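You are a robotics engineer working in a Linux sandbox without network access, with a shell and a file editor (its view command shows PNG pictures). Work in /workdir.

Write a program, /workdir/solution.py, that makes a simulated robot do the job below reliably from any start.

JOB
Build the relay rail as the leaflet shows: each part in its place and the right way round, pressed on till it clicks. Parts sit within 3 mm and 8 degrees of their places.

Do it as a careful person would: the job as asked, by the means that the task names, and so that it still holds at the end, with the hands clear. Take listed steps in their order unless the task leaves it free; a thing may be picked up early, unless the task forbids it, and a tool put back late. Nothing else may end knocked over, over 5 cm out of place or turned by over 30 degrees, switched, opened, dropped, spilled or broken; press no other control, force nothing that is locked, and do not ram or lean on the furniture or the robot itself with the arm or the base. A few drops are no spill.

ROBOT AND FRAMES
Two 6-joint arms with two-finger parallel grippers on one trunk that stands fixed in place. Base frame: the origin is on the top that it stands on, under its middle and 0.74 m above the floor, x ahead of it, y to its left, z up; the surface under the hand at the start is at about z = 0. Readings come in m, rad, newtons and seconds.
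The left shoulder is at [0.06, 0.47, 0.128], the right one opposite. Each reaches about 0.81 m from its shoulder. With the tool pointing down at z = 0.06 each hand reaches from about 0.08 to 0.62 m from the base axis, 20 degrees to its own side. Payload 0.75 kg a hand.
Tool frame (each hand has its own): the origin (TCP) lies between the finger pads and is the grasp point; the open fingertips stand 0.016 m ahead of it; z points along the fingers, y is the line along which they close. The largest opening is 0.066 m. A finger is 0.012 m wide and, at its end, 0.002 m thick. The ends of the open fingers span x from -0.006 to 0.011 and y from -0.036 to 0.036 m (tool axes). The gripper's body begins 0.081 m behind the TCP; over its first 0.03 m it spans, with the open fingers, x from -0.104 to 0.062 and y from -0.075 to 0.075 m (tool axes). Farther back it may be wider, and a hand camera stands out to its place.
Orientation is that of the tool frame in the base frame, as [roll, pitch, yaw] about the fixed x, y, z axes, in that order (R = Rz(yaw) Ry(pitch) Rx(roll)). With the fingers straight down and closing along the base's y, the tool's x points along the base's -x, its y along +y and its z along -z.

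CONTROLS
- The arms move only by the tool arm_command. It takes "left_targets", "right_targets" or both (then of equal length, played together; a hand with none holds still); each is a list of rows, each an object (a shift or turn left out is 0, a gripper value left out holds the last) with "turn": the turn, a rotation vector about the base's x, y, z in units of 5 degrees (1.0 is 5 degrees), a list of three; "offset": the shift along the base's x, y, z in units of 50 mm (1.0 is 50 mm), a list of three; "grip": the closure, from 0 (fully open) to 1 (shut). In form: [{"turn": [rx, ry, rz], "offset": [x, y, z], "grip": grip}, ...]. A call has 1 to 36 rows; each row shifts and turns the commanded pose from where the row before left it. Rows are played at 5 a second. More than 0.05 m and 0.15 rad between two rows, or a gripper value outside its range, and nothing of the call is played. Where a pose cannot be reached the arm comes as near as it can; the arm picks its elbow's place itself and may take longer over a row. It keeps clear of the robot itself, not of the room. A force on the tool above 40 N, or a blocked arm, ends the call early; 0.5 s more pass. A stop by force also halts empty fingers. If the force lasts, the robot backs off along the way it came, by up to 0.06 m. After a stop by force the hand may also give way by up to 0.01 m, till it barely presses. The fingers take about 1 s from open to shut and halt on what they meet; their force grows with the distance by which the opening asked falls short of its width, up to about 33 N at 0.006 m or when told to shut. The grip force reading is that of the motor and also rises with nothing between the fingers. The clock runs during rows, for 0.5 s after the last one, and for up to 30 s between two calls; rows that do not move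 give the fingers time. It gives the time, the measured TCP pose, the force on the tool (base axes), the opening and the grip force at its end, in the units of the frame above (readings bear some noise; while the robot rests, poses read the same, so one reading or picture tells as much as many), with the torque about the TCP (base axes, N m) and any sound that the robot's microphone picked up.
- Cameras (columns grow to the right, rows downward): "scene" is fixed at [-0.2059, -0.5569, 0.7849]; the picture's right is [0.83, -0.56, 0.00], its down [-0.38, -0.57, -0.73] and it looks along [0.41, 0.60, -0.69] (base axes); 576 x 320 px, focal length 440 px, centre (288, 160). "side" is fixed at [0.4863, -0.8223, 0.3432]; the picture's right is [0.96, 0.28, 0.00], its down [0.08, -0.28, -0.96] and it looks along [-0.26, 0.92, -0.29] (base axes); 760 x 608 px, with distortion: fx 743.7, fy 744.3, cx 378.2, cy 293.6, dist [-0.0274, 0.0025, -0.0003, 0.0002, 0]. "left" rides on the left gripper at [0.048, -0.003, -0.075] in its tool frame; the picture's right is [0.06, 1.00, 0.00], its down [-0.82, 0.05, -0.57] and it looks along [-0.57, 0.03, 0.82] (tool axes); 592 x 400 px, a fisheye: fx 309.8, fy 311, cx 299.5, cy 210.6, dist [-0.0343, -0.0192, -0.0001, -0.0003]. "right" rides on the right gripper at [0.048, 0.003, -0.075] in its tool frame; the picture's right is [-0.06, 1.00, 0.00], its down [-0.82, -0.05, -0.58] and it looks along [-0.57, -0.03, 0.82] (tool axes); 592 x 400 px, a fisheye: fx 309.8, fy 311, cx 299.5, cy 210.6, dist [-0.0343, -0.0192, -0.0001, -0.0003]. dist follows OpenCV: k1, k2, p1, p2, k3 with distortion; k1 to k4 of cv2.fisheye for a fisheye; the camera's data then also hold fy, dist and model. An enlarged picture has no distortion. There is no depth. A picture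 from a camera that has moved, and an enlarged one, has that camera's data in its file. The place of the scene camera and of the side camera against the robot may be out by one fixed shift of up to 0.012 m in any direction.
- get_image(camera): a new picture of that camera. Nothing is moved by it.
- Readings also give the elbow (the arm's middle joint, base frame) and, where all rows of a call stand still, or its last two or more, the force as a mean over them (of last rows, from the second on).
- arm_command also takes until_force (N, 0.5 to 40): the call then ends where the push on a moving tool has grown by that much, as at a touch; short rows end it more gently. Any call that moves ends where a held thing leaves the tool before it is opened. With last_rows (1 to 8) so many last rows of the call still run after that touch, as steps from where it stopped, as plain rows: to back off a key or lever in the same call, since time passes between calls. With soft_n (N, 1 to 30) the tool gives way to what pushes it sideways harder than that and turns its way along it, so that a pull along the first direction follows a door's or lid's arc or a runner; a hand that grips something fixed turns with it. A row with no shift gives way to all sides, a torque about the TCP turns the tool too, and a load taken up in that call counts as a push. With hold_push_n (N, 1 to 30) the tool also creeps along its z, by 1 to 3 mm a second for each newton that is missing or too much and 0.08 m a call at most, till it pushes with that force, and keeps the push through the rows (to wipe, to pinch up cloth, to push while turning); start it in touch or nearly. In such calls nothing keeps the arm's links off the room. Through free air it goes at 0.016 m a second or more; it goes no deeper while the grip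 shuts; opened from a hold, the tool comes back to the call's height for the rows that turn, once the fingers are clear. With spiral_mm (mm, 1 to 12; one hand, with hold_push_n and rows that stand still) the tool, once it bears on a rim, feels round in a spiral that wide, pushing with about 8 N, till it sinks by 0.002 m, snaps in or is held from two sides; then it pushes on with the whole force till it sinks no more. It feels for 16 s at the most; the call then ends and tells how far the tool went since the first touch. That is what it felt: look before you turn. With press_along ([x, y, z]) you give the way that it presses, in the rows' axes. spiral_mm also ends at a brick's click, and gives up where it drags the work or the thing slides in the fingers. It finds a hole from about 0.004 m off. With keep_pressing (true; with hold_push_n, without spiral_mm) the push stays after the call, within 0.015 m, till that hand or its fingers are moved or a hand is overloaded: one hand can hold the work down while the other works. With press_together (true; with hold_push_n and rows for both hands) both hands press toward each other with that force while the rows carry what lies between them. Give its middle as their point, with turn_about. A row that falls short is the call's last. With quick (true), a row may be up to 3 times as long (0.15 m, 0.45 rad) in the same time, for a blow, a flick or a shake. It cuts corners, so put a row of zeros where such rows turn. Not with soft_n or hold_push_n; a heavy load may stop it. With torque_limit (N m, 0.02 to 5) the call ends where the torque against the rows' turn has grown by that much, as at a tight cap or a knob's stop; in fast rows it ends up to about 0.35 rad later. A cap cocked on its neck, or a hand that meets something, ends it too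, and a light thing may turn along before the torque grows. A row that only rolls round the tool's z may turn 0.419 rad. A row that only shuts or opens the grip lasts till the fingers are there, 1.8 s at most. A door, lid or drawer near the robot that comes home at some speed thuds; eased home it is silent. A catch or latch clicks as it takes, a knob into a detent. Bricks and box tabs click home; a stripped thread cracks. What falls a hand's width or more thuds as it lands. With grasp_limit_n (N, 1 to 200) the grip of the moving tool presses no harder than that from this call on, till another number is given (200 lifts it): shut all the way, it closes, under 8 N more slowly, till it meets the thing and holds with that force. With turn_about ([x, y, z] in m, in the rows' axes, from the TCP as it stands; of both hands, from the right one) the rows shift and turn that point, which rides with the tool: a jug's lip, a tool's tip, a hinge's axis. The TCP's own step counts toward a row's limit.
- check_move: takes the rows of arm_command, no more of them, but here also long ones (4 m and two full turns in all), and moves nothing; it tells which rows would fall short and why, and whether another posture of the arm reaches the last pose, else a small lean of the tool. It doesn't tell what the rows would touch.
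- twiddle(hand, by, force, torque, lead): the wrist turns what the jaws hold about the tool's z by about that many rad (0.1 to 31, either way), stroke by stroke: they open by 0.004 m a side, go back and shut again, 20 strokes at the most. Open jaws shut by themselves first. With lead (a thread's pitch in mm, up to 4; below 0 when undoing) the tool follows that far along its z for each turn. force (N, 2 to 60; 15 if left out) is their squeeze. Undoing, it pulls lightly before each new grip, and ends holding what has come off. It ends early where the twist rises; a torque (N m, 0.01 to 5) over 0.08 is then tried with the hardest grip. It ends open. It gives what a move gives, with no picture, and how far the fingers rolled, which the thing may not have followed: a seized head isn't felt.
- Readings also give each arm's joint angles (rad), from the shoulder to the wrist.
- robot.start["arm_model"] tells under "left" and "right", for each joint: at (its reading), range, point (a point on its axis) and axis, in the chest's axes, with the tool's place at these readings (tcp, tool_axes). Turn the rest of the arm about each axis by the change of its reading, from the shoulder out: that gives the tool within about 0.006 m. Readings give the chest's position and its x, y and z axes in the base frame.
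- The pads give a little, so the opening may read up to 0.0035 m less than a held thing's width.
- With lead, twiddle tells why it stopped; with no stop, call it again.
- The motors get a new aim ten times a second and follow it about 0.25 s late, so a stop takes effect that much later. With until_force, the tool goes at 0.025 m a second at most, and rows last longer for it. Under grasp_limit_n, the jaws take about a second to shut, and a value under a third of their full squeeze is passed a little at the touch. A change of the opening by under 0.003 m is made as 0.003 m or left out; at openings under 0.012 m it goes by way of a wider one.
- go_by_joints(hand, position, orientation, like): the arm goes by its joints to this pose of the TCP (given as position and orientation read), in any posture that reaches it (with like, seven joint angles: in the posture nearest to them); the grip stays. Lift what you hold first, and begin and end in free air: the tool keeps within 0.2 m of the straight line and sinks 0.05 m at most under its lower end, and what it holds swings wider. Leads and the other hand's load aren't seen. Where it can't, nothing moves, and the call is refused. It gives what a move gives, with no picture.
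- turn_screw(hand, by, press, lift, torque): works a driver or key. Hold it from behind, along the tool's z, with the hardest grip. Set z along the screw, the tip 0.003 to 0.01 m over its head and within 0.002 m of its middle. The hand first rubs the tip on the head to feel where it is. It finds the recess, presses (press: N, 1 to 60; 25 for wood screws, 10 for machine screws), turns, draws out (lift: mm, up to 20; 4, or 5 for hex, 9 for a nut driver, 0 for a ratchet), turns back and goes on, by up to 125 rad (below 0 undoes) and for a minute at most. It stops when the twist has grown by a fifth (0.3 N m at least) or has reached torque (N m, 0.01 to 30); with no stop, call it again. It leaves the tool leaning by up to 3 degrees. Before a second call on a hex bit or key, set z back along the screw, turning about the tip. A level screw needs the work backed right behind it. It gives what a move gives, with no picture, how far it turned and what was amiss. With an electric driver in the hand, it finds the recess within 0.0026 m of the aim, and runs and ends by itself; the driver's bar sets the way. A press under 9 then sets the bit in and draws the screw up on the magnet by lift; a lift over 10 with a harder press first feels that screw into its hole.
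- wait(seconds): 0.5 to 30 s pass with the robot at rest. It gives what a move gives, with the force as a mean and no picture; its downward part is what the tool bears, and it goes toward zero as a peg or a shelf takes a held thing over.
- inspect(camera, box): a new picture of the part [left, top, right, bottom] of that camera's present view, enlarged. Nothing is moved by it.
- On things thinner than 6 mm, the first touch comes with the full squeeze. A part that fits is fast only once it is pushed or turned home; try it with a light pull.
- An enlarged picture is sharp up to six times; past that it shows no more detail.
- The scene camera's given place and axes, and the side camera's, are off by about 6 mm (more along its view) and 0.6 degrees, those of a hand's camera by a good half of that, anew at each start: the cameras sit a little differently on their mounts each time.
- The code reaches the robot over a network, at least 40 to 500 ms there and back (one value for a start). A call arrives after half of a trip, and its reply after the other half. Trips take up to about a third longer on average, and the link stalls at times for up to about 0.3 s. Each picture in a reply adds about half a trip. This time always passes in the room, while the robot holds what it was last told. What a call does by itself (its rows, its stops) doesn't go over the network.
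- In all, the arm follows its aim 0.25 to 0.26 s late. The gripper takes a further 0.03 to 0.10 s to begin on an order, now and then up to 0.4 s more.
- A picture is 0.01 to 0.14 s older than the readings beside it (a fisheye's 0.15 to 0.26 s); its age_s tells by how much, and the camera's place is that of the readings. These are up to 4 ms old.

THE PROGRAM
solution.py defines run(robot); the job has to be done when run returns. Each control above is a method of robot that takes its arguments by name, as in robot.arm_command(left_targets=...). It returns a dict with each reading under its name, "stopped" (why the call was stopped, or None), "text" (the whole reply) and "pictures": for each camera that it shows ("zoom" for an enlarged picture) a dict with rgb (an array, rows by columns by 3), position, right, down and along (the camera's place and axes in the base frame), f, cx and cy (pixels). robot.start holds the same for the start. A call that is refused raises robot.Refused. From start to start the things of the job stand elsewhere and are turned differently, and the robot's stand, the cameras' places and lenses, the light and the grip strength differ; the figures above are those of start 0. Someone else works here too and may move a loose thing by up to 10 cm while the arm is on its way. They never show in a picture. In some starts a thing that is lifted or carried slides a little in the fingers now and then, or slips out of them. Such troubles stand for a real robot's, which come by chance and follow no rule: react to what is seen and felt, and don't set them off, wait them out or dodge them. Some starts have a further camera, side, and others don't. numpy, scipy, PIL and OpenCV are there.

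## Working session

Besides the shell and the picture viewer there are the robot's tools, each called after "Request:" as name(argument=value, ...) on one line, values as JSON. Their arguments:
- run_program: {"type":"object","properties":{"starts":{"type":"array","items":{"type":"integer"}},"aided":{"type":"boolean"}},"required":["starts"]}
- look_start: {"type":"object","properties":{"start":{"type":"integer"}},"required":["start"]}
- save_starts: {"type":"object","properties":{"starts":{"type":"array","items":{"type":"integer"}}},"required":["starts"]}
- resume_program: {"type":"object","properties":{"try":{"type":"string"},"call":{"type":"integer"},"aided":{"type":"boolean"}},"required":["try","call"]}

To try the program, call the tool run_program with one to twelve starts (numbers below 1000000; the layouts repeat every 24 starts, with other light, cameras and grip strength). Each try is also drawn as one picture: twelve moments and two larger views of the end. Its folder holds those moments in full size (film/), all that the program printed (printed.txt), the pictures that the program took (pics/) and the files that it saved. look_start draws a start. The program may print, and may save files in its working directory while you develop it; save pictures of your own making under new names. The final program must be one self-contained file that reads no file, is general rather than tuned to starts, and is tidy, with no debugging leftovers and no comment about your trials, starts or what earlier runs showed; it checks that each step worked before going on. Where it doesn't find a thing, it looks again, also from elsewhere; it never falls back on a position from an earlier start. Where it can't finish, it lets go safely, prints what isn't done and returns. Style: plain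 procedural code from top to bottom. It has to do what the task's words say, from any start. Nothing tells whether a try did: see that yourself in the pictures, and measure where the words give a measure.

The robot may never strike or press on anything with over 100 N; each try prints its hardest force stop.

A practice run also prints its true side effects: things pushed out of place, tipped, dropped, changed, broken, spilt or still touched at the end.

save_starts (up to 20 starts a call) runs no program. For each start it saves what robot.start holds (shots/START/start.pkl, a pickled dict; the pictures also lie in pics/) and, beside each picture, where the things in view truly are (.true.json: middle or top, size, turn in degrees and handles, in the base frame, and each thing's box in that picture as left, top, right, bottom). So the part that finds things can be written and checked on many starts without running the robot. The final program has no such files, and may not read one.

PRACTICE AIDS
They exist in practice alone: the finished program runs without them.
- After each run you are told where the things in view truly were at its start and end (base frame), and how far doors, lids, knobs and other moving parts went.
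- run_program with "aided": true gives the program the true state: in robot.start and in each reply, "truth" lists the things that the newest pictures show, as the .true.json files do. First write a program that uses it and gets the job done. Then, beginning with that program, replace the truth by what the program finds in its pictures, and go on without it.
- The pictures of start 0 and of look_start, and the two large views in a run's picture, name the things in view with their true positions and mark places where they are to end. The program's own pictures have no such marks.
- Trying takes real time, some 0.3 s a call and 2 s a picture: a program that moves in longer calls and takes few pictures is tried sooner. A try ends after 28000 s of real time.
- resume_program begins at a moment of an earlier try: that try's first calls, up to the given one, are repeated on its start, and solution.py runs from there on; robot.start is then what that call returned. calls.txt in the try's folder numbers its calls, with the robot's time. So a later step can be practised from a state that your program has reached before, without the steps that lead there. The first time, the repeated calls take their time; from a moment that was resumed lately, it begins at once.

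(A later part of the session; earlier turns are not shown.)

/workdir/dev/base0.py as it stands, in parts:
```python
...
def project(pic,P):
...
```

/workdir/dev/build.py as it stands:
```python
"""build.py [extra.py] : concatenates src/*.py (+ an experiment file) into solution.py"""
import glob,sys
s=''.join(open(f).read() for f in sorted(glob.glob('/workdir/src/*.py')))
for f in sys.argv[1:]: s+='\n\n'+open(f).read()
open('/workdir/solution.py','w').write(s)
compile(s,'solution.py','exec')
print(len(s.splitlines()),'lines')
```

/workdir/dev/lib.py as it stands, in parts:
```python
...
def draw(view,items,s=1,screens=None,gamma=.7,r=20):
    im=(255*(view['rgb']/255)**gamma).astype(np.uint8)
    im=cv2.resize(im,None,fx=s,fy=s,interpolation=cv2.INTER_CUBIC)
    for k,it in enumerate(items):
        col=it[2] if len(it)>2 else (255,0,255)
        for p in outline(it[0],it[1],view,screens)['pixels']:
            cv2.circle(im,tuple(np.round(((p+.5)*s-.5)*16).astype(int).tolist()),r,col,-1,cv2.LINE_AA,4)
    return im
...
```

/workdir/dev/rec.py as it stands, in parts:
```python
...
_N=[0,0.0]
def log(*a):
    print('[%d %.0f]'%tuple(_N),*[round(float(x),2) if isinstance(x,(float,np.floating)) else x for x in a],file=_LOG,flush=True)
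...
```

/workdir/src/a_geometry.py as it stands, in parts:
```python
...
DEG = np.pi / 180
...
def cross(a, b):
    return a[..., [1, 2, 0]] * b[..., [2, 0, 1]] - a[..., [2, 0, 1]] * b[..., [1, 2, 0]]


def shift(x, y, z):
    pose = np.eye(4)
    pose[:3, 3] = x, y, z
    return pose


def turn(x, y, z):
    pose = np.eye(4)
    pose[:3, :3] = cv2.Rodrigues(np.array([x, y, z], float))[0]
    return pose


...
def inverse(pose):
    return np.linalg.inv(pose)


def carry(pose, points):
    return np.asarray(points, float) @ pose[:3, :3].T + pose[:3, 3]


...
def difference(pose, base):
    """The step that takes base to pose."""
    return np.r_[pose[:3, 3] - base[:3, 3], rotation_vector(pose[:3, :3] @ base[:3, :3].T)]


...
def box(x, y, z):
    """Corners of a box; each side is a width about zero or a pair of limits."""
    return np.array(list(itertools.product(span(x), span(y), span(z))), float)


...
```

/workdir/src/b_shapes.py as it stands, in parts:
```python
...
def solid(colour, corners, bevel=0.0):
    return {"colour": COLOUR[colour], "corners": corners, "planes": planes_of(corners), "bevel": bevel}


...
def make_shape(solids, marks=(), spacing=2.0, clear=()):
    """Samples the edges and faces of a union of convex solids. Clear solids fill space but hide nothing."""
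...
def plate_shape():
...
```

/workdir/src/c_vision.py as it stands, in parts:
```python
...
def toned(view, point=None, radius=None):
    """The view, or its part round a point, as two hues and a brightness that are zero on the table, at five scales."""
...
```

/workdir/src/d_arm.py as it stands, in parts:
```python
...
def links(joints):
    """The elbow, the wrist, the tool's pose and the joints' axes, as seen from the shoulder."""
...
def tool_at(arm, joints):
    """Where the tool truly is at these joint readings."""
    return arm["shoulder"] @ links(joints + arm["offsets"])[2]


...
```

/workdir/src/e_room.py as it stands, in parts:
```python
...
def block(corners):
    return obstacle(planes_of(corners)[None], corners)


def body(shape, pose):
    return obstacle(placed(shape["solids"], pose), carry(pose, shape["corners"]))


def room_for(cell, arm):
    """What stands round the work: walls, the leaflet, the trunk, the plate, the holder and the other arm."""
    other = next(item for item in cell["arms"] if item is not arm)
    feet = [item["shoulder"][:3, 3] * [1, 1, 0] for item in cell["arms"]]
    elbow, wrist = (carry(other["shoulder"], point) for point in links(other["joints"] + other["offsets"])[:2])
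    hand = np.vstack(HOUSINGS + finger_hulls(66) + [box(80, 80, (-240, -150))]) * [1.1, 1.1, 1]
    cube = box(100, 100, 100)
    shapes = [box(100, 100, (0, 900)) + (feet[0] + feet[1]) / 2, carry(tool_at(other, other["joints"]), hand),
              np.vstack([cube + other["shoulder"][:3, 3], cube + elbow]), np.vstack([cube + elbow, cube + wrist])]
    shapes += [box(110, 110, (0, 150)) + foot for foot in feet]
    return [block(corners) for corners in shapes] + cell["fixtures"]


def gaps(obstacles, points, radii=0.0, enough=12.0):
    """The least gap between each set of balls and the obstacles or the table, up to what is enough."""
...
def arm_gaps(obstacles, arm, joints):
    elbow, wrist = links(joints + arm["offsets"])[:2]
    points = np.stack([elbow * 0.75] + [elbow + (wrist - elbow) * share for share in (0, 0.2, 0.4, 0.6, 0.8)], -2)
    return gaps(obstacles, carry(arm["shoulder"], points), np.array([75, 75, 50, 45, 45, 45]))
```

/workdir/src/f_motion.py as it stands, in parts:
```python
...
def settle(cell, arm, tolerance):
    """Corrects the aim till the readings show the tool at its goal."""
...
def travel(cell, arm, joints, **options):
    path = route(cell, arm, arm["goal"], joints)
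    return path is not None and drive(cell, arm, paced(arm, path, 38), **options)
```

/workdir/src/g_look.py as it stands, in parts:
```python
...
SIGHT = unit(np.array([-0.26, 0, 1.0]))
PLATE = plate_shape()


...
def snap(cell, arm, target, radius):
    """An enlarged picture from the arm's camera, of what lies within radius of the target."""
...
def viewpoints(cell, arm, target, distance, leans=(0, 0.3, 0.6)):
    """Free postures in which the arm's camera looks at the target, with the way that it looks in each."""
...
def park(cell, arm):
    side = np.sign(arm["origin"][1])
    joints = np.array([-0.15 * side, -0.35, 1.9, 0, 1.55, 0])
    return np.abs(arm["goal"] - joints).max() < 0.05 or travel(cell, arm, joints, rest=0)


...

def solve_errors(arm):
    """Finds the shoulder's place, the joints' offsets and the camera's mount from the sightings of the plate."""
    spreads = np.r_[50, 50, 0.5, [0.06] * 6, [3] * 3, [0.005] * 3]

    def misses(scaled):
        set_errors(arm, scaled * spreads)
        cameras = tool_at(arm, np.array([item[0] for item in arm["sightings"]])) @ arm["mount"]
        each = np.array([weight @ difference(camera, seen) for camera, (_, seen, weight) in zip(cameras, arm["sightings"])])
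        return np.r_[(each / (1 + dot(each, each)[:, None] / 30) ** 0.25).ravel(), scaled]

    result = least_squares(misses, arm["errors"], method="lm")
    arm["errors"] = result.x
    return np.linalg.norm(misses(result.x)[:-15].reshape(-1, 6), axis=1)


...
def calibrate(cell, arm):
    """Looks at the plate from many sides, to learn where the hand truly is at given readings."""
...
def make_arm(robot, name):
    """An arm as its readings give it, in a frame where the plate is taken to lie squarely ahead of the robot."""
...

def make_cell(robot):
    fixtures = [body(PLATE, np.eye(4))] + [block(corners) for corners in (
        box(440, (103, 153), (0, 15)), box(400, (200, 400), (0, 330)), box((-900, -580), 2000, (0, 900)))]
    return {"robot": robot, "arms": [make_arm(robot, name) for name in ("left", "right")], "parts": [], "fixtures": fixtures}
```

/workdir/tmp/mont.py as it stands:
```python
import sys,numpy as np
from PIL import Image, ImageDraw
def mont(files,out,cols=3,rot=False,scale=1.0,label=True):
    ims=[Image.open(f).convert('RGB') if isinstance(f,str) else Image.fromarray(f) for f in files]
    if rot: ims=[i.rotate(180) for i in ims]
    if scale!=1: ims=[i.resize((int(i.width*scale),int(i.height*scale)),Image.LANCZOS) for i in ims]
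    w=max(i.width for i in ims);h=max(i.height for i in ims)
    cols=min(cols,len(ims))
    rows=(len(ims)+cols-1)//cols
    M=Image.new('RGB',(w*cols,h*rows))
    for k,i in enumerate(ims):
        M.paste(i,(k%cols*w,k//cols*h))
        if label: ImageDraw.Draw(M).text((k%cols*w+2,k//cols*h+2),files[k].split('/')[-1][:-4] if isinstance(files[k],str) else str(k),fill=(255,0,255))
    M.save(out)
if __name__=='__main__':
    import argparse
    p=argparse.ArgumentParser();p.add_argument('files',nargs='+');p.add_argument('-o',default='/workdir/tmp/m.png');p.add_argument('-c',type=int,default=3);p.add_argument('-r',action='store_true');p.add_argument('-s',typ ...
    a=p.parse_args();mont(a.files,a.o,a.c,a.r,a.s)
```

View /workdir/tmp/m.png

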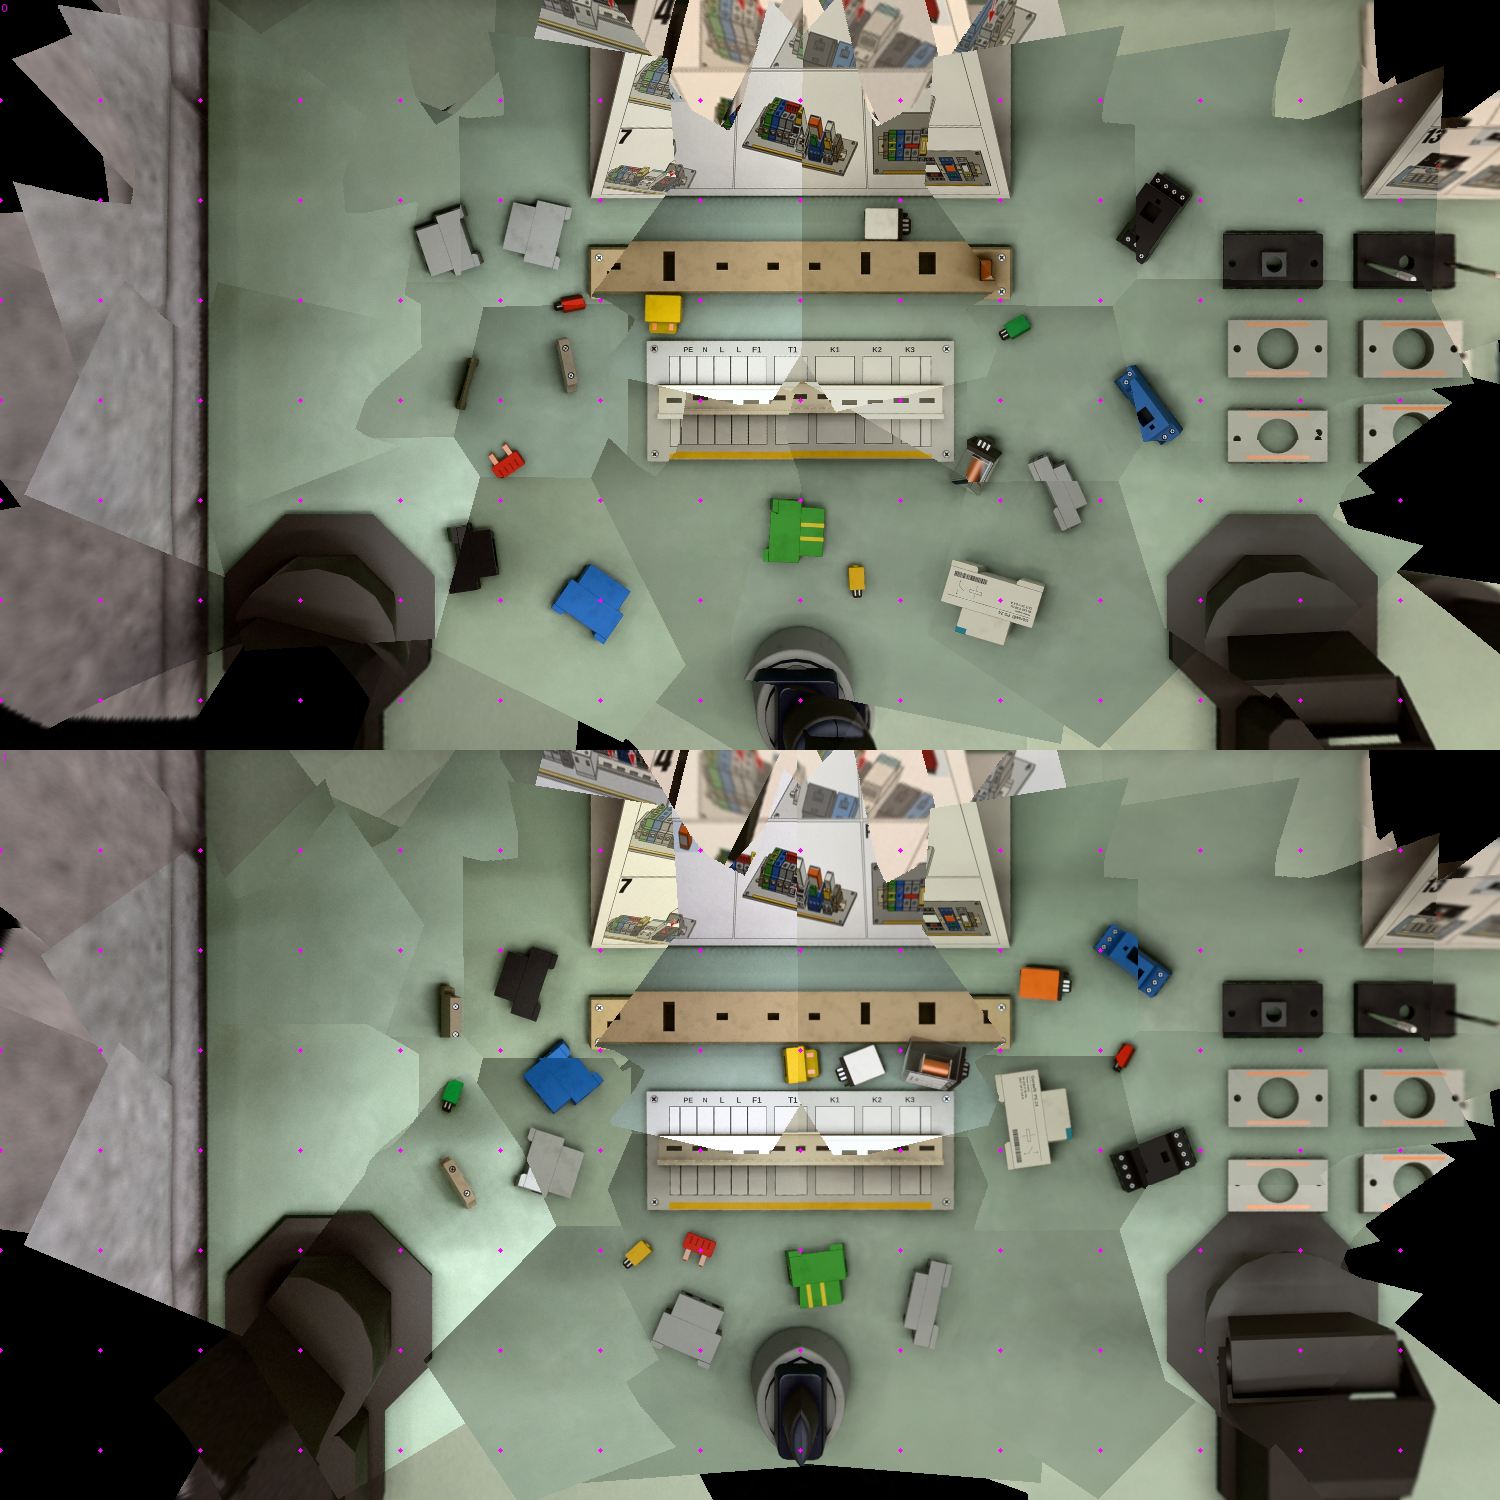

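```bash
cd /workdir && cat > tmp/room3.py <<'E'
import sys;sys.path.insert(0,"/workdir/dev")
from lib import *
import base0 as b0
ims=[]
for st in (4,7):
    arms,views,wide=pickle.load(open(f'runs/012_start{st}/survey.pkl','rb'))
    l,r=[a['shoulder'][:3,3] for a in arms];d=l-r;B=shift(*((l+r)/2*[1,1,0]))@turn(0,0,np.arctan2(d[1],d[0])-np.pi/2)@shift(-60,0,0)
    s=pickle.load(open(f'shots/{st}/start.pkl','rb'))
    H=[np.vstack([box(420,(203,203),(0,0)),box(420,(305,305),(280,280))]),box(420,(107,157),(0,14))]
    for f in (l,r): H+=[box(204,204,(0,20))+f*[1,1,0],box(140,140,(0,75))+f*[1,1,0]]
    H+=[box(104,104,(0,20))+B[:3,3],box(50,50,(0,600))+B[:3,3]]
    for c in ('scene','side'):
        p=s['pictures'][c];im=(255*(p['rgb']/255)**.6).astype(np.uint8)
        for h in H:
            uv=b0.project(p,carry(inverse(B),h)/1000)
            for i,j in itertools.combinations(range(len(h)),2):
                if (np.abs(h[i]-h[j])>1).sum()==1 or len(h)>8: cv2.line(im,tuple(uv[i].astype(int).tolist()),tuple(uv[j].astype(int).tolist()),(255,0,255),1)
        ims.append(im)
mont([ims[0],ims[2],ims[1],ims[3]],'tmp/m.png',2)
E
python tmp/room3.py
```

```text
(no output)
```

View /workdir/tmp/m.png

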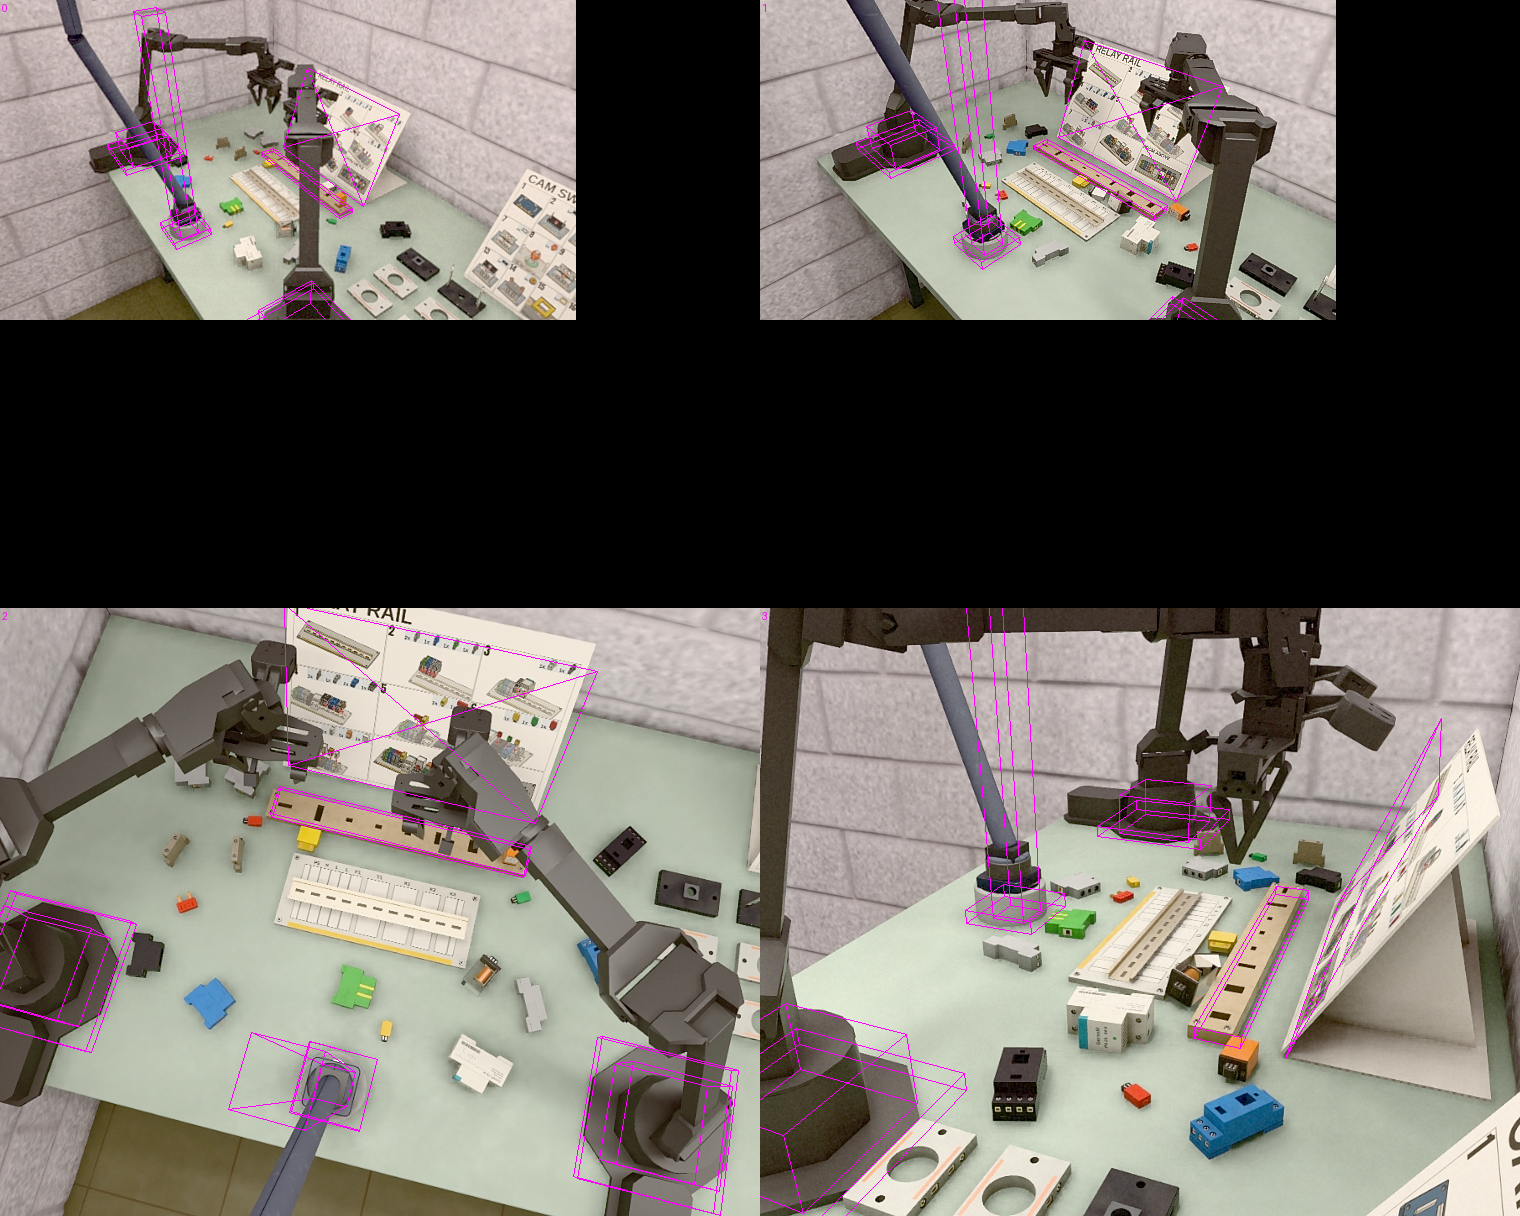

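```bash
cd /workdir && python - <<'E'
s=open('src/e_room.py').read()
s=s.replace('''    shapes = [box(100, 100, (0, 900)) + (feet[0] + feet[1]) / 2, carry(tool_at(other, other["joints"]), hand),
              np.vstack([cube + other["shoulder"][:3, 3], cube + elbow]), np.vstack([cube + elbow, cube + wrist])]
    shapes += [box(110, 110, (0, 150)) + foot for foot in feet]
    return [block(corners) for corners in shapes] + cell["fixtures"]
''','''    shapes = [carry(tool_at(other, other["joints"]), hand), np.vstack([cube + other["shoulder"][:3, 3], cube + elbow]),
              np.vstack([cube + elbow, cube + wrist])]
    return [block(corners) for corners in shapes] + cell["fixtures"]
''').replace('''    """What stands round the work: walls, the leaflet, the trunk, the plate, the holder and the other arm."""
''','''    """All that is in an arm's way, but for the parts."""
''').replace('''    feet = [item["shoulder"][:3, 3] * [1, 1, 0] for item in cell["arms"]]
    elbow''','''    elbow''').replace('''def room_for(''','''def drum(radius, low, high):
    angles = (np.arange(8) + 0.5) * np.pi / 4
    return np.array([(1.08 * radius * np.cos(angle), 1.08 * radius * np.sin(angle), z) for angle in angles for z in (low, high)])


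def fixtures_round(arms):
    """The plate and holder, the leaflets, the walls, the next kit on the bench, and the robot's feet and trunk."""
    feet = [arm["shoulder"][:3, 3] * [1, 1, 0] for arm in arms]
    trunk = (feet[0] + feet[1]) / 2 - [0, arms[0]["origin"][0], 0]
    leaflet = np.vstack([box(424, (200, 400), (-1, 2)), box(424, (345, 400), (270, 272))])
    shapes = [leaflet, leaflet + [772, 0, 0], box((-900, -596), 2000, (-1, 900)), box(3000, (440, 900), (-1, 900)),
              box((420, 1100), (-66, 172), (-1, 30)), box((570, 1100), (110, 172), (-1, 140)), drum(53, -1, 40) + trunk,
              drum(42, -1, 95) + trunk, np.vstack([drum(28, 80, 81), drum(28, 900, 901) - [0, 200, 0]]) + trunk]
    shapes += [drum(radius, -1, height) + foot for foot in feet for radius, height in ((102, 14), (70, 80), (60, 150))]
    return [body(PLATE, np.eye(4)), body(HOLDER, np.eye(4))] + [block(corners) for corners in shapes]


def room_for(''').replace('''    elbow, wrist = links(joints + arm["offsets"])[:2]
    points = np.stack([elbow * 0.75] + [elbow + (wrist - elbow) * share for share in (0, 0.2, 0.4, 0.6, 0.8)], -2)
    return gaps(obstacles, carry(arm["shoulder"], points), np.array([75, 75, 50, 45, 45, 45]))
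''','''    elbow, wrist, _, axes = links(joints + arm["offsets"])
    heel = 0.96 * elbow - 0.19 * cross(axes[..., 1, :], elbow)
    points = [heel + side * axes[..., 1, :] for side in (-28, 28)] + [elbow + (wrist - elbow) * share for share in (0, 0.2, 0.4, 0.6, 0.8)]
    return gaps(obstacles, carry(arm["shoulder"], np.stack(points, -2)), np.array([32, 32, 58, 50, 45, 45, 45]))
''')
open('src/e_room.py','w').write(s)
s=open('src/g_look.py').read()
s=s.replace('PLATE = plate_shape()\n','')
s=s[:s.index('def make_cell')]+'''def make_cell(robot):
    arms = [make_arm(robot, name) for name in ("left", "right")]
    return {"robot": robot, "arms": arms, "parts": [], "fixtures": fixtures_round(arms)}
'''
s=s.replace('''                solve_errors(arm)
    arm["blur"] = 2.0
''','''                solve_errors(arm)
                cell["fixtures"] = fixtures_round(cell["arms"])
    while len(arm["sightings"]) > 5 and (misses := solve_errors(arm)).max() > 3.6:
        del arm["sightings"][misses.argmax()]
    arm["blur"] = 2.0
''')
open('src/g_look.py','w').write(s)
E
cat >> src/b_shapes.py <<'E'


PLATE = plate_shape()
HOLDER = make_shape([solid("wood", box(420, (107, 157), (0, 14)))], spacing=10)
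E
cat > tmp/x_cal.py <<'E'
def run(robot):
    cell=make_cell(robot);views=[];close=[]
    st=int(_os.getcwd().split('start')[-1]);truth=[t for s,t in _pk.load(open('/workdir/tmp/truth.pkl','rb')) if s==st%24]
    extra={4:[(85,176,8),(185,131,35),(177,-62,15)],7:[(243,166,10),(62,84,8),(135,86,15)]}.get(st%24,[])
    for arm in cell['arms']: park(cell,arm)
    for arm in cell['arms']:
        ok=calibrate(cell,arm)
        print(ok,len(arm['sightings']));log(solve_errors(arm),arm['shoulder'][:3,3],arm['offsets']/DEG,arm['errors'][9:])
        park(cell,arm)
    l,r=[a['shoulder'][:3,3] for a in cell['arms']];d=l-r;B=shift(*((l+r)/2*[1,1,0]))@turn(0,0,np.arctan2(d[1],d[0])-np.pi/2)@shift(-60,0,0)
    for arm in cell['arms']:
        side=-np.sign(arm['origin'][1])
        for x,y in ((80,-160),(80,0),(80,150),(250,190),(250,0),(250,-160),(420,-110),(420,40),(420,190),(540,150),(540,-20)):
            if side>0 and x>500: continue
            t=np.array([side*min(x,370 if side>0 else 999),y,10.]);J,W=viewpoints(cell,arm,t,290)
            if not len(J): log('no view',t);continue
            j=J[(np.abs(J-arm['goal']).max(1)*.3+np.hypot(W[:,0],W[:,1])).argmin()]
            if not travel(cell,arm,j,rest=2): log('no route',t);continue
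            e=arm['joints']-j;n=_N[0];settle(cell,arm,.7);log('err',e*1e3,_N[0]-n,arm['trim']*1e3,difference(tool_at(arm,arm['joints']),tool_at(arm,j))[:3])
            views.append(snap(cell,arm,t,140))
        if extra:
          for t,name,n in [(np.array(e,float),'relay',5) for e in extra]+[(carry(B,np.array(t['centre'])*1000),t['name'],3) for t in truth]:
            if t[0]*side<0: continue
            J,W=viewpoints(cell,arm,t,185,(0,.4,.8));seen=[]
            for k in range(n):
                if not len(J): break
                c=np.abs(J-arm['goal']).max(1)*.1+(np.hypot(W[:,0],W[:,1]) if k==0 else np.max([W@w for w in seen],0)*3)
                i=c.argmin();seen.append(W[i])
                if travel(cell,arm,J[i],rest=2): close.append((name,t,snap(cell,arm,t,50)))
        park(cell,arm)
    _pk.dump((cell['arms'],views,close,B),open('survey.pkl','wb'))
E
sed -i 's/^    for arm in cell\[.arms.\]: park(cell,arm)/    global fixtures_round\n    f0=fixtures_round;fixtures_round=lambda a:f0(a)+[block(box(2000,2000,(0,58)))]\n&/' tmp/x_cal.py
python dev/build.py tmp/x_cal.py dev/rec.py
```

```text
935 lines
```

Request:
run_program(starts=[28,31,0,1,13,15,19,22], aided=true)

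```text
start 28: the program ran to its end; ended at 559 s after 281 calls; force stops 0; side effects: none; picture: runs/013_start28/film.png
truly, at the start (base frame, m): end stop middle [0.308, 0.234, 0.021], turned -79.0 degrees; earth terminal middle [0.146, 0.004, 0.008], turned -93.0 degrees; neutral terminal middle [0.076, 0.209, 0.008], turned -35.0 degrees; line terminal middle [0.445, 0.263, 0.008], turned 77.0 degrees; line terminal middle [0.433, 0.352, 0.008], turned 109.0 degrees; fuse terminal middle [0.12, 0.327, 0.009], turned -82.0 degrees; rail power supply middle [0.075, -0.196, 0.018], turned 163.0 degrees; rail socket middle [0.458, -0.353, 0.016], turned -125.0 degrees; rail socket middle [0.271, -0.348, 0.016], turned 127.0 degrees; rail socket middle [0.186, -0.259, 0.01], turned -66.0 degrees; end stop middle [0.292, 0.333, 0.021], turned -106.0 degrees; terminal bridge middle [0.216, 0.295, 0.005], turned -55.0 degrees; fuse carrier middle [0.36, 0.134, 0.008], turned 178.0 degrees; lamp module middle [0.371, 0.231, 0.005], turned 11.0 degrees; lamp module middle [0.345, -0.213, 0.005], turned 30.0 degrees; lamp module middle [0.095, -0.056, 0.005], turned 93.0 degrees
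truly, at the end (base frame, m): end stop middle [0.308, 0.234, 0.021], turned -79.0 degrees; earth terminal middle [0.146, 0.004, 0.008], turned -93.0 degrees; neutral terminal middle [0.076, 0.209, 0.008], turned -35.0 degrees; line terminal middle [0.445, 0.263, 0.008], turned 77.0 degrees; line terminal middle [0.433, 0.352, 0.008], turned 109.0 degrees; fuse terminal middle [0.12, 0.327, 0.009], turned -82.0 degrees; rail power supply middle [0.075, -0.196, 0.018], turned 163.0 degrees; rail socket middle [0.458, -0.353, 0.016], turned -125.0 degrees; rail socket middle [0.271, -0.348, 0.016], turned 127.0 degrees; rail socket middle [0.186, -0.259, 0.01], turned -66.0 degrees; end stop middle [0.292, 0.333, 0.021], turned -106.0 degrees; terminal bridge middle [0.216, 0.295, 0.005], turned -55.0 degrees; fuse carrier middle [0.36, 0.134, 0.008], turned 178.0 degrees; lamp module middle [0.371, 0.231, 0.005], turned 11.0 degrees; lamp module middle [0.345, -0.213, 0.005], turned 30.0 degrees; lamp module middle [0.095, -0.056, 0.005], turned 93.0 degrees
True 9
True 10
real 313 cpu 9

start 31: the program ran to its end; ended at 480 s after 290 calls; force stops 0; side effects: none; picture: runs/013_start31/film.png
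truly, at the start (base frame, m): end stop middle [0.192, 0.344, 0.021], turned -59.0 degrees; earth terminal middle [0.102, -0.017, 0.008], turned -173.0 degrees; neutral terminal middle [0.296, 0.24, 0.008], turned 130.0 degrees; line terminal middle [0.21, 0.251, 0.008], turned -108.0 degrees; line terminal middle [0.052, 0.108, 0.008], turned -23.0 degrees; fuse terminal middle [0.396, 0.275, 0.009], turned 72.0 degrees; rail power supply middle [0.254, -0.237, 0.018], turned -82.0 degrees; rail socket middle [0.217, -0.352, 0.016], turned 21.0 degrees; rail socket middle [0.415, -0.332, 0.016], turned -37.0 degrees; rail socket middle [0.078, -0.123, 0.01], turned 78.0 degrees; end stop middle [0.364, 0.356, 0.021], turned -90.0 degrees; terminal bridge middle [0.126, 0.103, 0.005], turned 69.0 degrees; fuse carrier middle [0.31, -0.001, 0.008], turned -85.0 degrees; lamp module middle [0.316, -0.322, 0.005], turned 61.0 degrees; lamp module middle [0.277, 0.349, 0.005], turned 69.0 degrees; lamp module middle [0.121, 0.163, 0.005], turned 42.0 degrees
truly, at the end (base frame, m): end stop middle [0.192, 0.344, 0.021], turned -59.0 degrees; earth terminal middle [0.102, -0.017, 0.008], turned -173.0 degrees; neutral terminal middle [0.296, 0.24, 0.008], turned 130.0 degrees; line terminal middle [0.21, 0.251, 0.008], turned -108.0 degrees; line terminal middle [0.052, 0.108, 0.008], turned -23.0 degrees; fuse terminal middle [0.396, 0.275, 0.009], turned 72.0 degrees; rail power supply middle [0.254, -0.237, 0.018], turned -82.0 degrees; rail socket middle [0.217, -0.352, 0.016], turned 21.0 degrees; rail socket middle [0.415, -0.332, 0.016], turned -37.0 degrees; rail socket middle [0.078, -0.123, 0.01], turned 78.0 degrees; end stop middle [0.364, 0.356,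 0.021], turned -90.0 degrees; terminal bridge middle [0.126, 0.103, 0.005], turned 69.0 degrees; fuse carrier middle [0.31, -0.001, 0.008], turned -85.0 degrees; lamp module middle [0.316, -0.322, 0.005], turned 61.0 degrees; lamp module middle [0.277, 0.349, 0.005], turned 69.0 degrees; lamp module middle [0.121, 0.163, 0.005], turned 42.0 degrees
True 9
True 8
real 287 cpu 8

start 0: the program ran to its end; ended at 263 s after 169 calls; force stops 0; side effects: none; picture: runs/013_start0/film.png
truly, at the start (base frame, m): end stop middle [0.198, 0.301, 0.021], turned -95.0 degrees; earth terminal middle [0.082, 0.091, 0.008], turned -105.0 degrees; neutral terminal middle [0.334, 0.183, 0.008], turned -103.0 degrees; line terminal middle [0.217, 0.193, 0.008], turned -110.0 degrees; line terminal middle [0.107, 0.254, 0.008], turned 138.0 degrees; fuse terminal middle [0.39, 0.286, 0.009], turned -159.0 degrees; rail power supply middle [0.109, -0.095, 0.018], turned -85.0 degrees; rail socket middle [0.309, -0.258, 0.016], turned 179.0 degrees; rail socket middle [0.217, -0.243, 0.016], turned 105.0 degrees; rail socket middle [0.36, -0.354, 0.01], turned -90.0 degrees; end stop middle [0.38, 0.389, 0.021], turned -69.0 degrees; terminal bridge middle [0.189, -0.017, 0.005], turned -104.0 degrees; fuse carrier middle [0.311, 0.047, 0.016], turned 91.0 degrees; lamp module middle [0.363, 0.048, 0.005], turned 107.0 degrees; lamp module middle [0.243, 0.055, 0.013], turned -36.0 degrees; lamp module middle [0.278, -0.06, 0.014], turned 1.0 degrees
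truly, at the end (base frame, m): end stop middle [0.198, 0.301, 0.021], turned -95.0 degrees; earth terminal middle [0.082, 0.091, 0.008], turned -105.0 degrees; neutral terminal middle [0.334, 0.183, 0.008], turned -103.0 degrees; line terminal middle [0.217, 0.193, 0.008], turned -110.0 degrees; line terminal middle [0.107, 0.254, 0.008], turned 138.0 degrees; fuse terminal middle [0.39, 0.286, 0.009], turned -159.0 degrees; rail power supply middle [0.109, -0.095, 0.018], turned -85.0 degrees; rail socket middle [0.309, -0.258, 0.016], turned 179.0 degrees; rail socket middle [0.217, -0.243, 0.016], turned 105.0 degrees; rail socket middle [0.36, -0.354, 0.01], turned -90.0 degrees; end stop middle [0.38, 0.389, 0.021], turned -69.0 degrees; terminal bridge middle [0.189, -0.017, 0.005], turned -104.0 degrees; fuse carrier middle [0.311, 0.047, 0.016], turned 91.0 degrees; lamp module middle [0.363, 0.048, 0.005], turned 107.0 degrees; lamp module middle [0.243, 0.055, 0.013], turned -36.0 degrees; lamp module middle [0.278, -0.06, 0.014], turned 1.0 degrees
True 10
True 10
real 148 cpu 5

start 1: the program ran to its end; ended at 253 s after 169 calls; force stops 0; side effects: none; picture: runs/013_start1/film.png
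truly, at the start (base frame, m): end stop middle [0.352, 0.197, 0.021], turned -85.0 degrees; earth terminal middle [0.464, 0.346, 0.008], turned 5.0 degrees; neutral terminal middle [0.101, 0.32, 0.008], turned -36.0 degrees; line terminal middle [0.145, 0.21, 0.008], turned 146.0 degrees; line terminal middle [0.346, 0.407, 0.008], turned -80.0 degrees; fuse terminal middle [0.227, 0.408, 0.009], turned 67.0 degrees; rail power supply middle [0.167, -0.104, 0.018], turned -159.0 degrees; rail socket middle [0.28, -0.243, 0.016], turned 78.0 degrees; rail socket middle [0.152, -0.271, 0.016], turned 124.0 degrees; rail socket middle [0.365, -0.337, 0.01], turned -74.0 degrees; end stop middle [0.247, 0.293, 0.021], turned -67.0 degrees; terminal bridge middle [0.338, 0.316, 0.005], turned 51.0 degrees; fuse carrier middle [0.479, 0.272, 0.008], turned -149.0 degrees; lamp module middle [0.117, 0.059, 0.005], turned 37.0 degrees; lamp module middle [0.311, -0.109, 0.013], turned 99.0 degrees; lamp module middle [0.361, 0.057, 0.005], turned 138.0 degrees
truly, at the end (base frame, m): end stop middle [0.352, 0.197, 0.021], turned -85.0 degrees; earth terminal middle [0.464, 0.346, 0.008], turned 5.0 degrees; neutral terminal middle [0.101, 0.32, 0.008], turned -36.0 degrees; line terminal middle [0.145, 0.21, 0.008], turned 146.0 degrees; line terminal middle [0.346, 0.407, 0.008], turned -80.0 degrees; fuse terminal middle [0.227, 0.408, 0.009], turned 67.0 degrees; rail power supply middle [0.167, -0.104, 0.018], turned -159.0 degrees; rail socket middle [0.28, -0.243, 0.016], turned 78.0 degrees; rail socket middle [0.152, -0.271, 0.016], turned 124.0 degrees; rail socket middle [0.365, -0.337, 0.01], turned -74.0 degrees; end stop middle [0.247, 0.293, 0.021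], turned -67.0 degrees; terminal bridge middle [0.338, 0.316, 0.005], turned 51.0 degrees; fuse carrier middle [0.479, 0.272, 0.008], turned -149.0 degrees; lamp module middle [0.117, 0.059, 0.005], turned 37.0 degrees; lamp module middle [0.311, -0.109, 0.013], turned 99.0 degrees; lamp module middle [0.361, 0.057, 0.005], turned 138.0 degrees
True 10
True 10
real 146 cpu 5

start 13: the program ran to its end; ended at 240 s after 158 calls; force stops 0; side effects: none; picture: runs/013_start13/film.png
truly, at the start (base frame, m): end stop middle [0.252, 0.345, 0.021], turned -65.0 degrees; earth terminal middle [0.434, 0.364, 0.008], turned -106.0 degrees; neutral terminal middle [0.54, 0.278, 0.008], turned 85.0 degrees; line terminal middle [0.254, 0.432, 0.008], turned -36.0 degrees; line terminal middle [0.425, 0.279, 0.008], turned 4.0 degrees; fuse terminal middle [0.118, 0.212, 0.009], turned -147.0 degrees; rail power supply middle [0.06, -0.129, 0.018], turned -95.0 degrees; rail socket middle [0.387, -0.298, 0.016], turned 143.0 degrees; rail socket middle [0.197, -0.308, 0.016], turned -52.0 degrees; rail socket middle [0.186, -0.197, 0.01], turned -80.0 degrees; end stop middle [0.271, 0.241, 0.021], turned -55.0 degrees; terminal bridge middle [0.243, 0.177, 0.005], turned 13.0 degrees; fuse carrier middle [0.347, -0.005, 0.013], turned 0.0 degrees; lamp module middle [0.277, -0.109, 0.014], turned -20.0 degrees; lamp module middle [0.214, -0.076, 0.013], turned -94.0 degrees; lamp module middle [0.36, 0.184, 0.005], turned 110.0 degrees
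truly, at the end (base frame, m): end stop middle [0.252, 0.345, 0.021], turned -65.0 degrees; earth terminal middle [0.434, 0.364, 0.008], turned -106.0 degrees; neutral terminal middle [0.54, 0.278, 0.008], turned 85.0 degrees; line terminal middle [0.254, 0.432, 0.008], turned -36.0 degrees; line terminal middle [0.425, 0.279, 0.008], turned 4.0 degrees; fuse terminal middle [0.118, 0.212, 0.009], turned -147.0 degrees; rail power supply middle [0.06, -0.129, 0.018], turned -95.0 degrees; rail socket middle [0.387, -0.298, 0.016], turned 143.0 degrees; rail socket middle [0.197, -0.308, 0.016], turned -52.0 degrees; rail socket middle [0.186, -0.197, 0.01], turned -80.0 degrees; end stop middle [0.271, 0.241, 0.021], turned -55.0 degrees; terminal bridge middle [0.243, 0.177, 0.005], turned 13.0 degrees; fuse carrier middle [0.347, -0.005, 0.013], turned 0.0 degrees; lamp module middle [0.277, -0.109, 0.014], turned -20.0 degrees; lamp module middle [0.214, -0.076, 0.013], turned -94.0 degrees; lamp module middle [0.36, 0.184, 0.005], turned 110.0 degrees
True 10
True 10
real 140 cpu 5

start 15: the program ran to its end; ended at 244 s after 155 calls; force stops 0; side effects: none; picture: runs/013_start15/film.png
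truly, at the start (base frame, m): end stop middle [0.237, 0.235, 0.021], turned -93.0 degrees; earth terminal middle [0.356, -0.015, 0.028], turned 156.0 degrees; neutral terminal middle [0.479, 0.315, 0.008], turned 6.0 degrees; line terminal middle [0.35, 0.287, 0.008], turned -157.0 degrees; line terminal middle [0.133, 0.233, 0.008], turned -137.0 degrees; fuse terminal middle [0.292, 0.43, 0.009], turned 83.0 degrees; rail power supply middle [0.527, -0.32, 0.018], turned -111.0 degrees; rail socket middle [0.199, -0.281, 0.016], turned 103.0 degrees; rail socket middle [0.041, -0.113, 0.016], turned 101.0 degrees; rail socket middle [0.159, -0.066, 0.01], turned 62.0 degrees; end stop middle [0.321, 0.372, 0.021], turned -66.0 degrees; terminal bridge middle [0.346, 0.11, 0.008], turned 122.0 degrees; fuse carrier middle [0.348, 0.183, 0.008], turned 139.0 degrees; lamp module middle [0.45, -0.173, 0.005], turned -88.0 degrees; lamp module middle [0.273, 0.018, 0.014], turned 27.0 degrees; lamp module middle [0.366, -0.114, 0.005], turned 5.0 degrees
truly, at the end (base frame, m): end stop middle [0.237, 0.235, 0.021], turned -93.0 degrees; earth terminal middle [0.356, -0.015, 0.028], turned 156.0 degrees; neutral terminal middle [0.479, 0.315, 0.008], turned 6.0 degrees; line terminal middle [0.35, 0.287, 0.008], turned -157.0 degrees; line terminal middle [0.133, 0.233, 0.008], turned -137.0 degrees; fuse terminal middle [0.292, 0.43, 0.009], turned 83.0 degrees; rail power supply middle [0.527, -0.32, 0.018], turned -111.0 degrees; rail socket middle [0.199, -0.281, 0.016], turned 103.0 degrees; rail socket middle [0.041, -0.113, 0.016], turned 101.0 degrees; rail socket middle [0.159, -0.066, 0.01], turned 62.0 degrees; end stop middle [0.321, 0.372, 0.021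], turned -66.0 degrees; terminal bridge middle [0.346, 0.11, 0.008], turned 122.0 degrees; fuse carrier middle [0.348, 0.183, 0.008], turned 139.0 degrees; lamp module middle [0.45, -0.173, 0.005], turned -88.0 degrees; lamp module middle [0.273, 0.018, 0.014], turned 27.0 degrees; lamp module middle [0.366, -0.114, 0.005], turned 5.0 degrees
True 9
True 10
real 138 cpu 5

start 19: the program ran to its end; ended at 207 s after 140 calls; force stops 0; side effects: none; picture: runs/013_start19/film.png
truly, at the start (base frame, m): end stop middle [0.271, 0.45, 0.021], turned -93.0 degrees; earth terminal middle [0.446, 0.437, 0.008], turned 173.0 degrees; neutral terminal middle [0.437, 0.541, 0.008], turned 174.0 degrees; line terminal middle [0.135, 0.266, 0.008], turned 66.0 degrees; line terminal middle [0.34, 0.329, 0.008], turned -11.0 degrees; fuse terminal middle [0.269, 0.555, 0.009], turned 82.0 degrees; rail power supply middle [0.179, 0.075, 0.018], turned -172.0 degrees; rail socket middle [0.397, -0.235, 0.016], turned 44.0 degrees; rail socket middle [0.232, -0.148, 0.016], turned -6.0 degrees; rail socket middle [0.107, -0.026, 0.01], turned -56.0 degrees; end stop middle [0.277, 0.483, 0.021], turned -87.0 degrees; terminal bridge middle [0.148, 0.362, 0.005], turned -52.0 degrees; fuse carrier middle [0.347, 0.533, 0.008], turned 101.0 degrees; lamp module middle [0.277, -0.016, 0.014], turned -162.0 degrees; lamp module middle [0.347, 0.132, 0.009], turned -146.0 degrees; lamp module middle [0.431, 0.352, 0.005], turned 72.0 degrees
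truly, at the end (base frame, m): end stop middle [0.271, 0.45, 0.021], turned -93.0 degrees; earth terminal middle [0.446, 0.437, 0.008], turned 173.0 degrees; neutral terminal middle [0.437, 0.541, 0.008], turned 174.0 degrees; line terminal middle [0.135, 0.266, 0.008], turned 66.0 degrees; line terminal middle [0.34, 0.329, 0.008], turned -11.0 degrees; fuse terminal middle [0.269, 0.555, 0.009], turned 82.0 degrees; rail power supply middle [0.179, 0.075, 0.018], turned -172.0 degrees; rail socket middle [0.397, -0.235, 0.016], turned 44.0 degrees; rail socket middle [0.232, -0.148, 0.016], turned -6.0 degrees; rail socket middle [0.107, -0.026, 0.01], turned -56.0 degrees; end stop middle [0.277, 0.483, 0.021], turned -87.0 degrees; terminal bridge middle [0.148, 0.362, 0.005], turned -52.0 degrees; fuse carrier middle [0.347, 0.533, 0.008], turned 101.0 degrees; lamp module middle [0.277, -0.016, 0.014], turned -162.0 degrees; lamp module middle [0.347, 0.132, 0.009], turned -146.0 degrees; lamp module middle [0.431, 0.352, 0.005], turned 72.0 degrees
True 11
False 3
real 122 cpu 5

start 22: the program ran to its end; ended at 249 s after 152 calls; force stops 0; side effects: none; picture: runs/013_start22/film.png
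truly, at the start (base frame, m): end stop middle [0.202, 0.404, 0.021], turned -108.0 degrees; earth terminal middle [0.197, 0.551, 0.008], turned 51.0 degrees; neutral terminal middle [0.318, 0.525, 0.008], turned -179.0 degrees; line terminal middle [0.15, 0.323, 0.008], turned -74.0 degrees; line terminal middle [0.349, 0.324, 0.008], turned 31.0 degrees; fuse terminal middle [0.137, 0.172, 0.009], turned 7.0 degrees; rail power supply middle [0.46, -0.245, 0.018], turned -72.0 degrees; rail socket middle [0.114, 0.073, 0.016], turned -142.0 degrees; rail socket middle [0.187, -0.221, 0.016], turned -163.0 degrees; rail socket middle [0.277, -0.16, 0.01], turned 106.0 degrees; end stop middle [0.437, 0.39, 0.021], turned -65.0 degrees; terminal bridge middle [0.337, 0.09, 0.012], turned 80.0 degrees; fuse carrier middle [0.368, -0.138, 0.008], turned 11.0 degrees; lamp module middle [0.239, 0.212, 0.013], turned 61.0 degrees; lamp module middle [0.243, 0.162, 0.013], turned 177.0 degrees; lamp module middle [0.454, -0.038, 0.005], turned -85.0 degrees
truly, at the end (base frame, m): end stop middle [0.202, 0.404, 0.021], turned -108.0 degrees; earth terminal middle [0.197, 0.551, 0.008], turned 51.0 degrees; neutral terminal middle [0.318, 0.525, 0.008], turned -179.0 degrees; line terminal middle [0.15, 0.323, 0.008], turned -74.0 degrees; line terminal middle [0.349, 0.324, 0.008], turned 31.0 degrees; fuse terminal middle [0.137, 0.172, 0.009], turned 7.0 degrees; rail power supply middle [0.46, -0.245, 0.018], turned -72.0 degrees; rail socket middle [0.114, 0.073, 0.016], turned -142.0 degrees; rail socket middle [0.187, -0.221, 0.016], turned -163.0 degrees; rail socket middle [0.277, -0.16, 0.01], turned 106.0 degrees; end stop middle [0.437, 0.39, 0.021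], turned -65.0 degrees; terminal bridge middle [0.337, 0.09, 0.012], turned 80.0 degrees; fuse carrier middle [0.368, -0.138, 0.008], turned 11.0 degrees; lamp module middle [0.239, 0.212, 0.013], turned 61.0 degrees; lamp module middle [0.243, 0.162, 0.013], turned 177.0 degrees; lamp module middle [0.454, -0.038, 0.005], turned -85.0 degrees
True 11
False 5
real 136 cpu 5
```

```bash
cd /workdir
for s in 28 19; do grep -v err runs/013_start$s/log.txt | cut -c1-220; done; grep err runs/013_start0/log.txt | head -6|cut -c1-160; python - <<'E'
import sys;sys.path.insert(0,"/workdir/dev")
from lib import *
ims=[]
for st in (28,31):
    for n,t,v in pickle.load(open(f'runs/013_start{st}/survey.pkl','rb'))[2]:
        if n=='relay': ims.append(cv2.resize(draw(toned(v,t,33),[]),(300,300),interpolation=cv2.INTER_AREA))
mont(ims,'tmp/m.png',5)
E
```

```text
[24 53] [1.51 2.12 1.6  1.91 2.51 1.75 1.21 1.95 1.5 ] [-468.13 -222.17  128.45] [-0.21  0.07  0.09  1.29 -2.1  -1.59] [ 0.39 -0.6  -0.92  1.94  0.55  0.01]
[45 103] [1.42 1.86 1.21 1.51 2.03 2.6  2.21 1.19 1.33 1.21] [ 469.72 -213.03  128.33] [ 0.01  0.31 -0.23 -0.05  0.78 -2.9 ] [-0.53  0.26  0.87  0.75 -0.71 -0.09]
[26 45] [1.38 1.01 1.85 1.51 1.59 3.08 2.24 1.29 0.96 1.36 1.15] [-368.64 -216.23  127.98] [-0.55  0.15 -0.15  1.71 -0.14 -5.12] [ 1.3  -0.1  -0.87 -0.13  1.83 -0.12]
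[37 71] [ 3.17  5.25 12.51] [ 563.09 -268.26  128.24] [-4.64  4.95 -8.91 -0.61  3.44 -4.12] [-2.92  0.19  1.05 -3.74 -2.8  -0.13]
[52 106] err [ -4.02   5.03 -14.2   -1.01   9.57  -5.17] 5 [ 1.52 -0.29  4.54 -0.12 -3.44  1.68] [-0.74  0.49  1.19]
[59 115] err [ 3.28  1.8  -2.81 -0.17 -1.07  1.93] 5 [-0.64 -4.32  7.24  0.63 -2.68  2.68] [-0.63 -0.55 -1.05]
[66 125] err [ 3.23 -2.43 -3.88 -1.77  1.53  4.11] 5 [-3.01  0.76 -2.92  1.07  1.86 -0.82] [ 0.   -0.92  1.21]
[73 134] err [-3.48 -1.    2.56  2.03  1.9  -3.65] 5 [ 1.13  1.61 -1.65 -0.66 -1.16  2.61] [0.57 0.52 0.73]
[78 140] err [-0.61 -0.05  1.87 -2.66 -5.07 -0.27] 3 [ 0.09  1.65 -0.84  1.71  0.38  2.01] [-0.33 -0.01 -0.16]
[84 149] err [-1.33 -3.5   1.58  2.61  0.31 -2.64] 4 [ 0.35 -0.16  1.1  -0.32 -0.    4.53] [-0.13  0.37  0.09]
```

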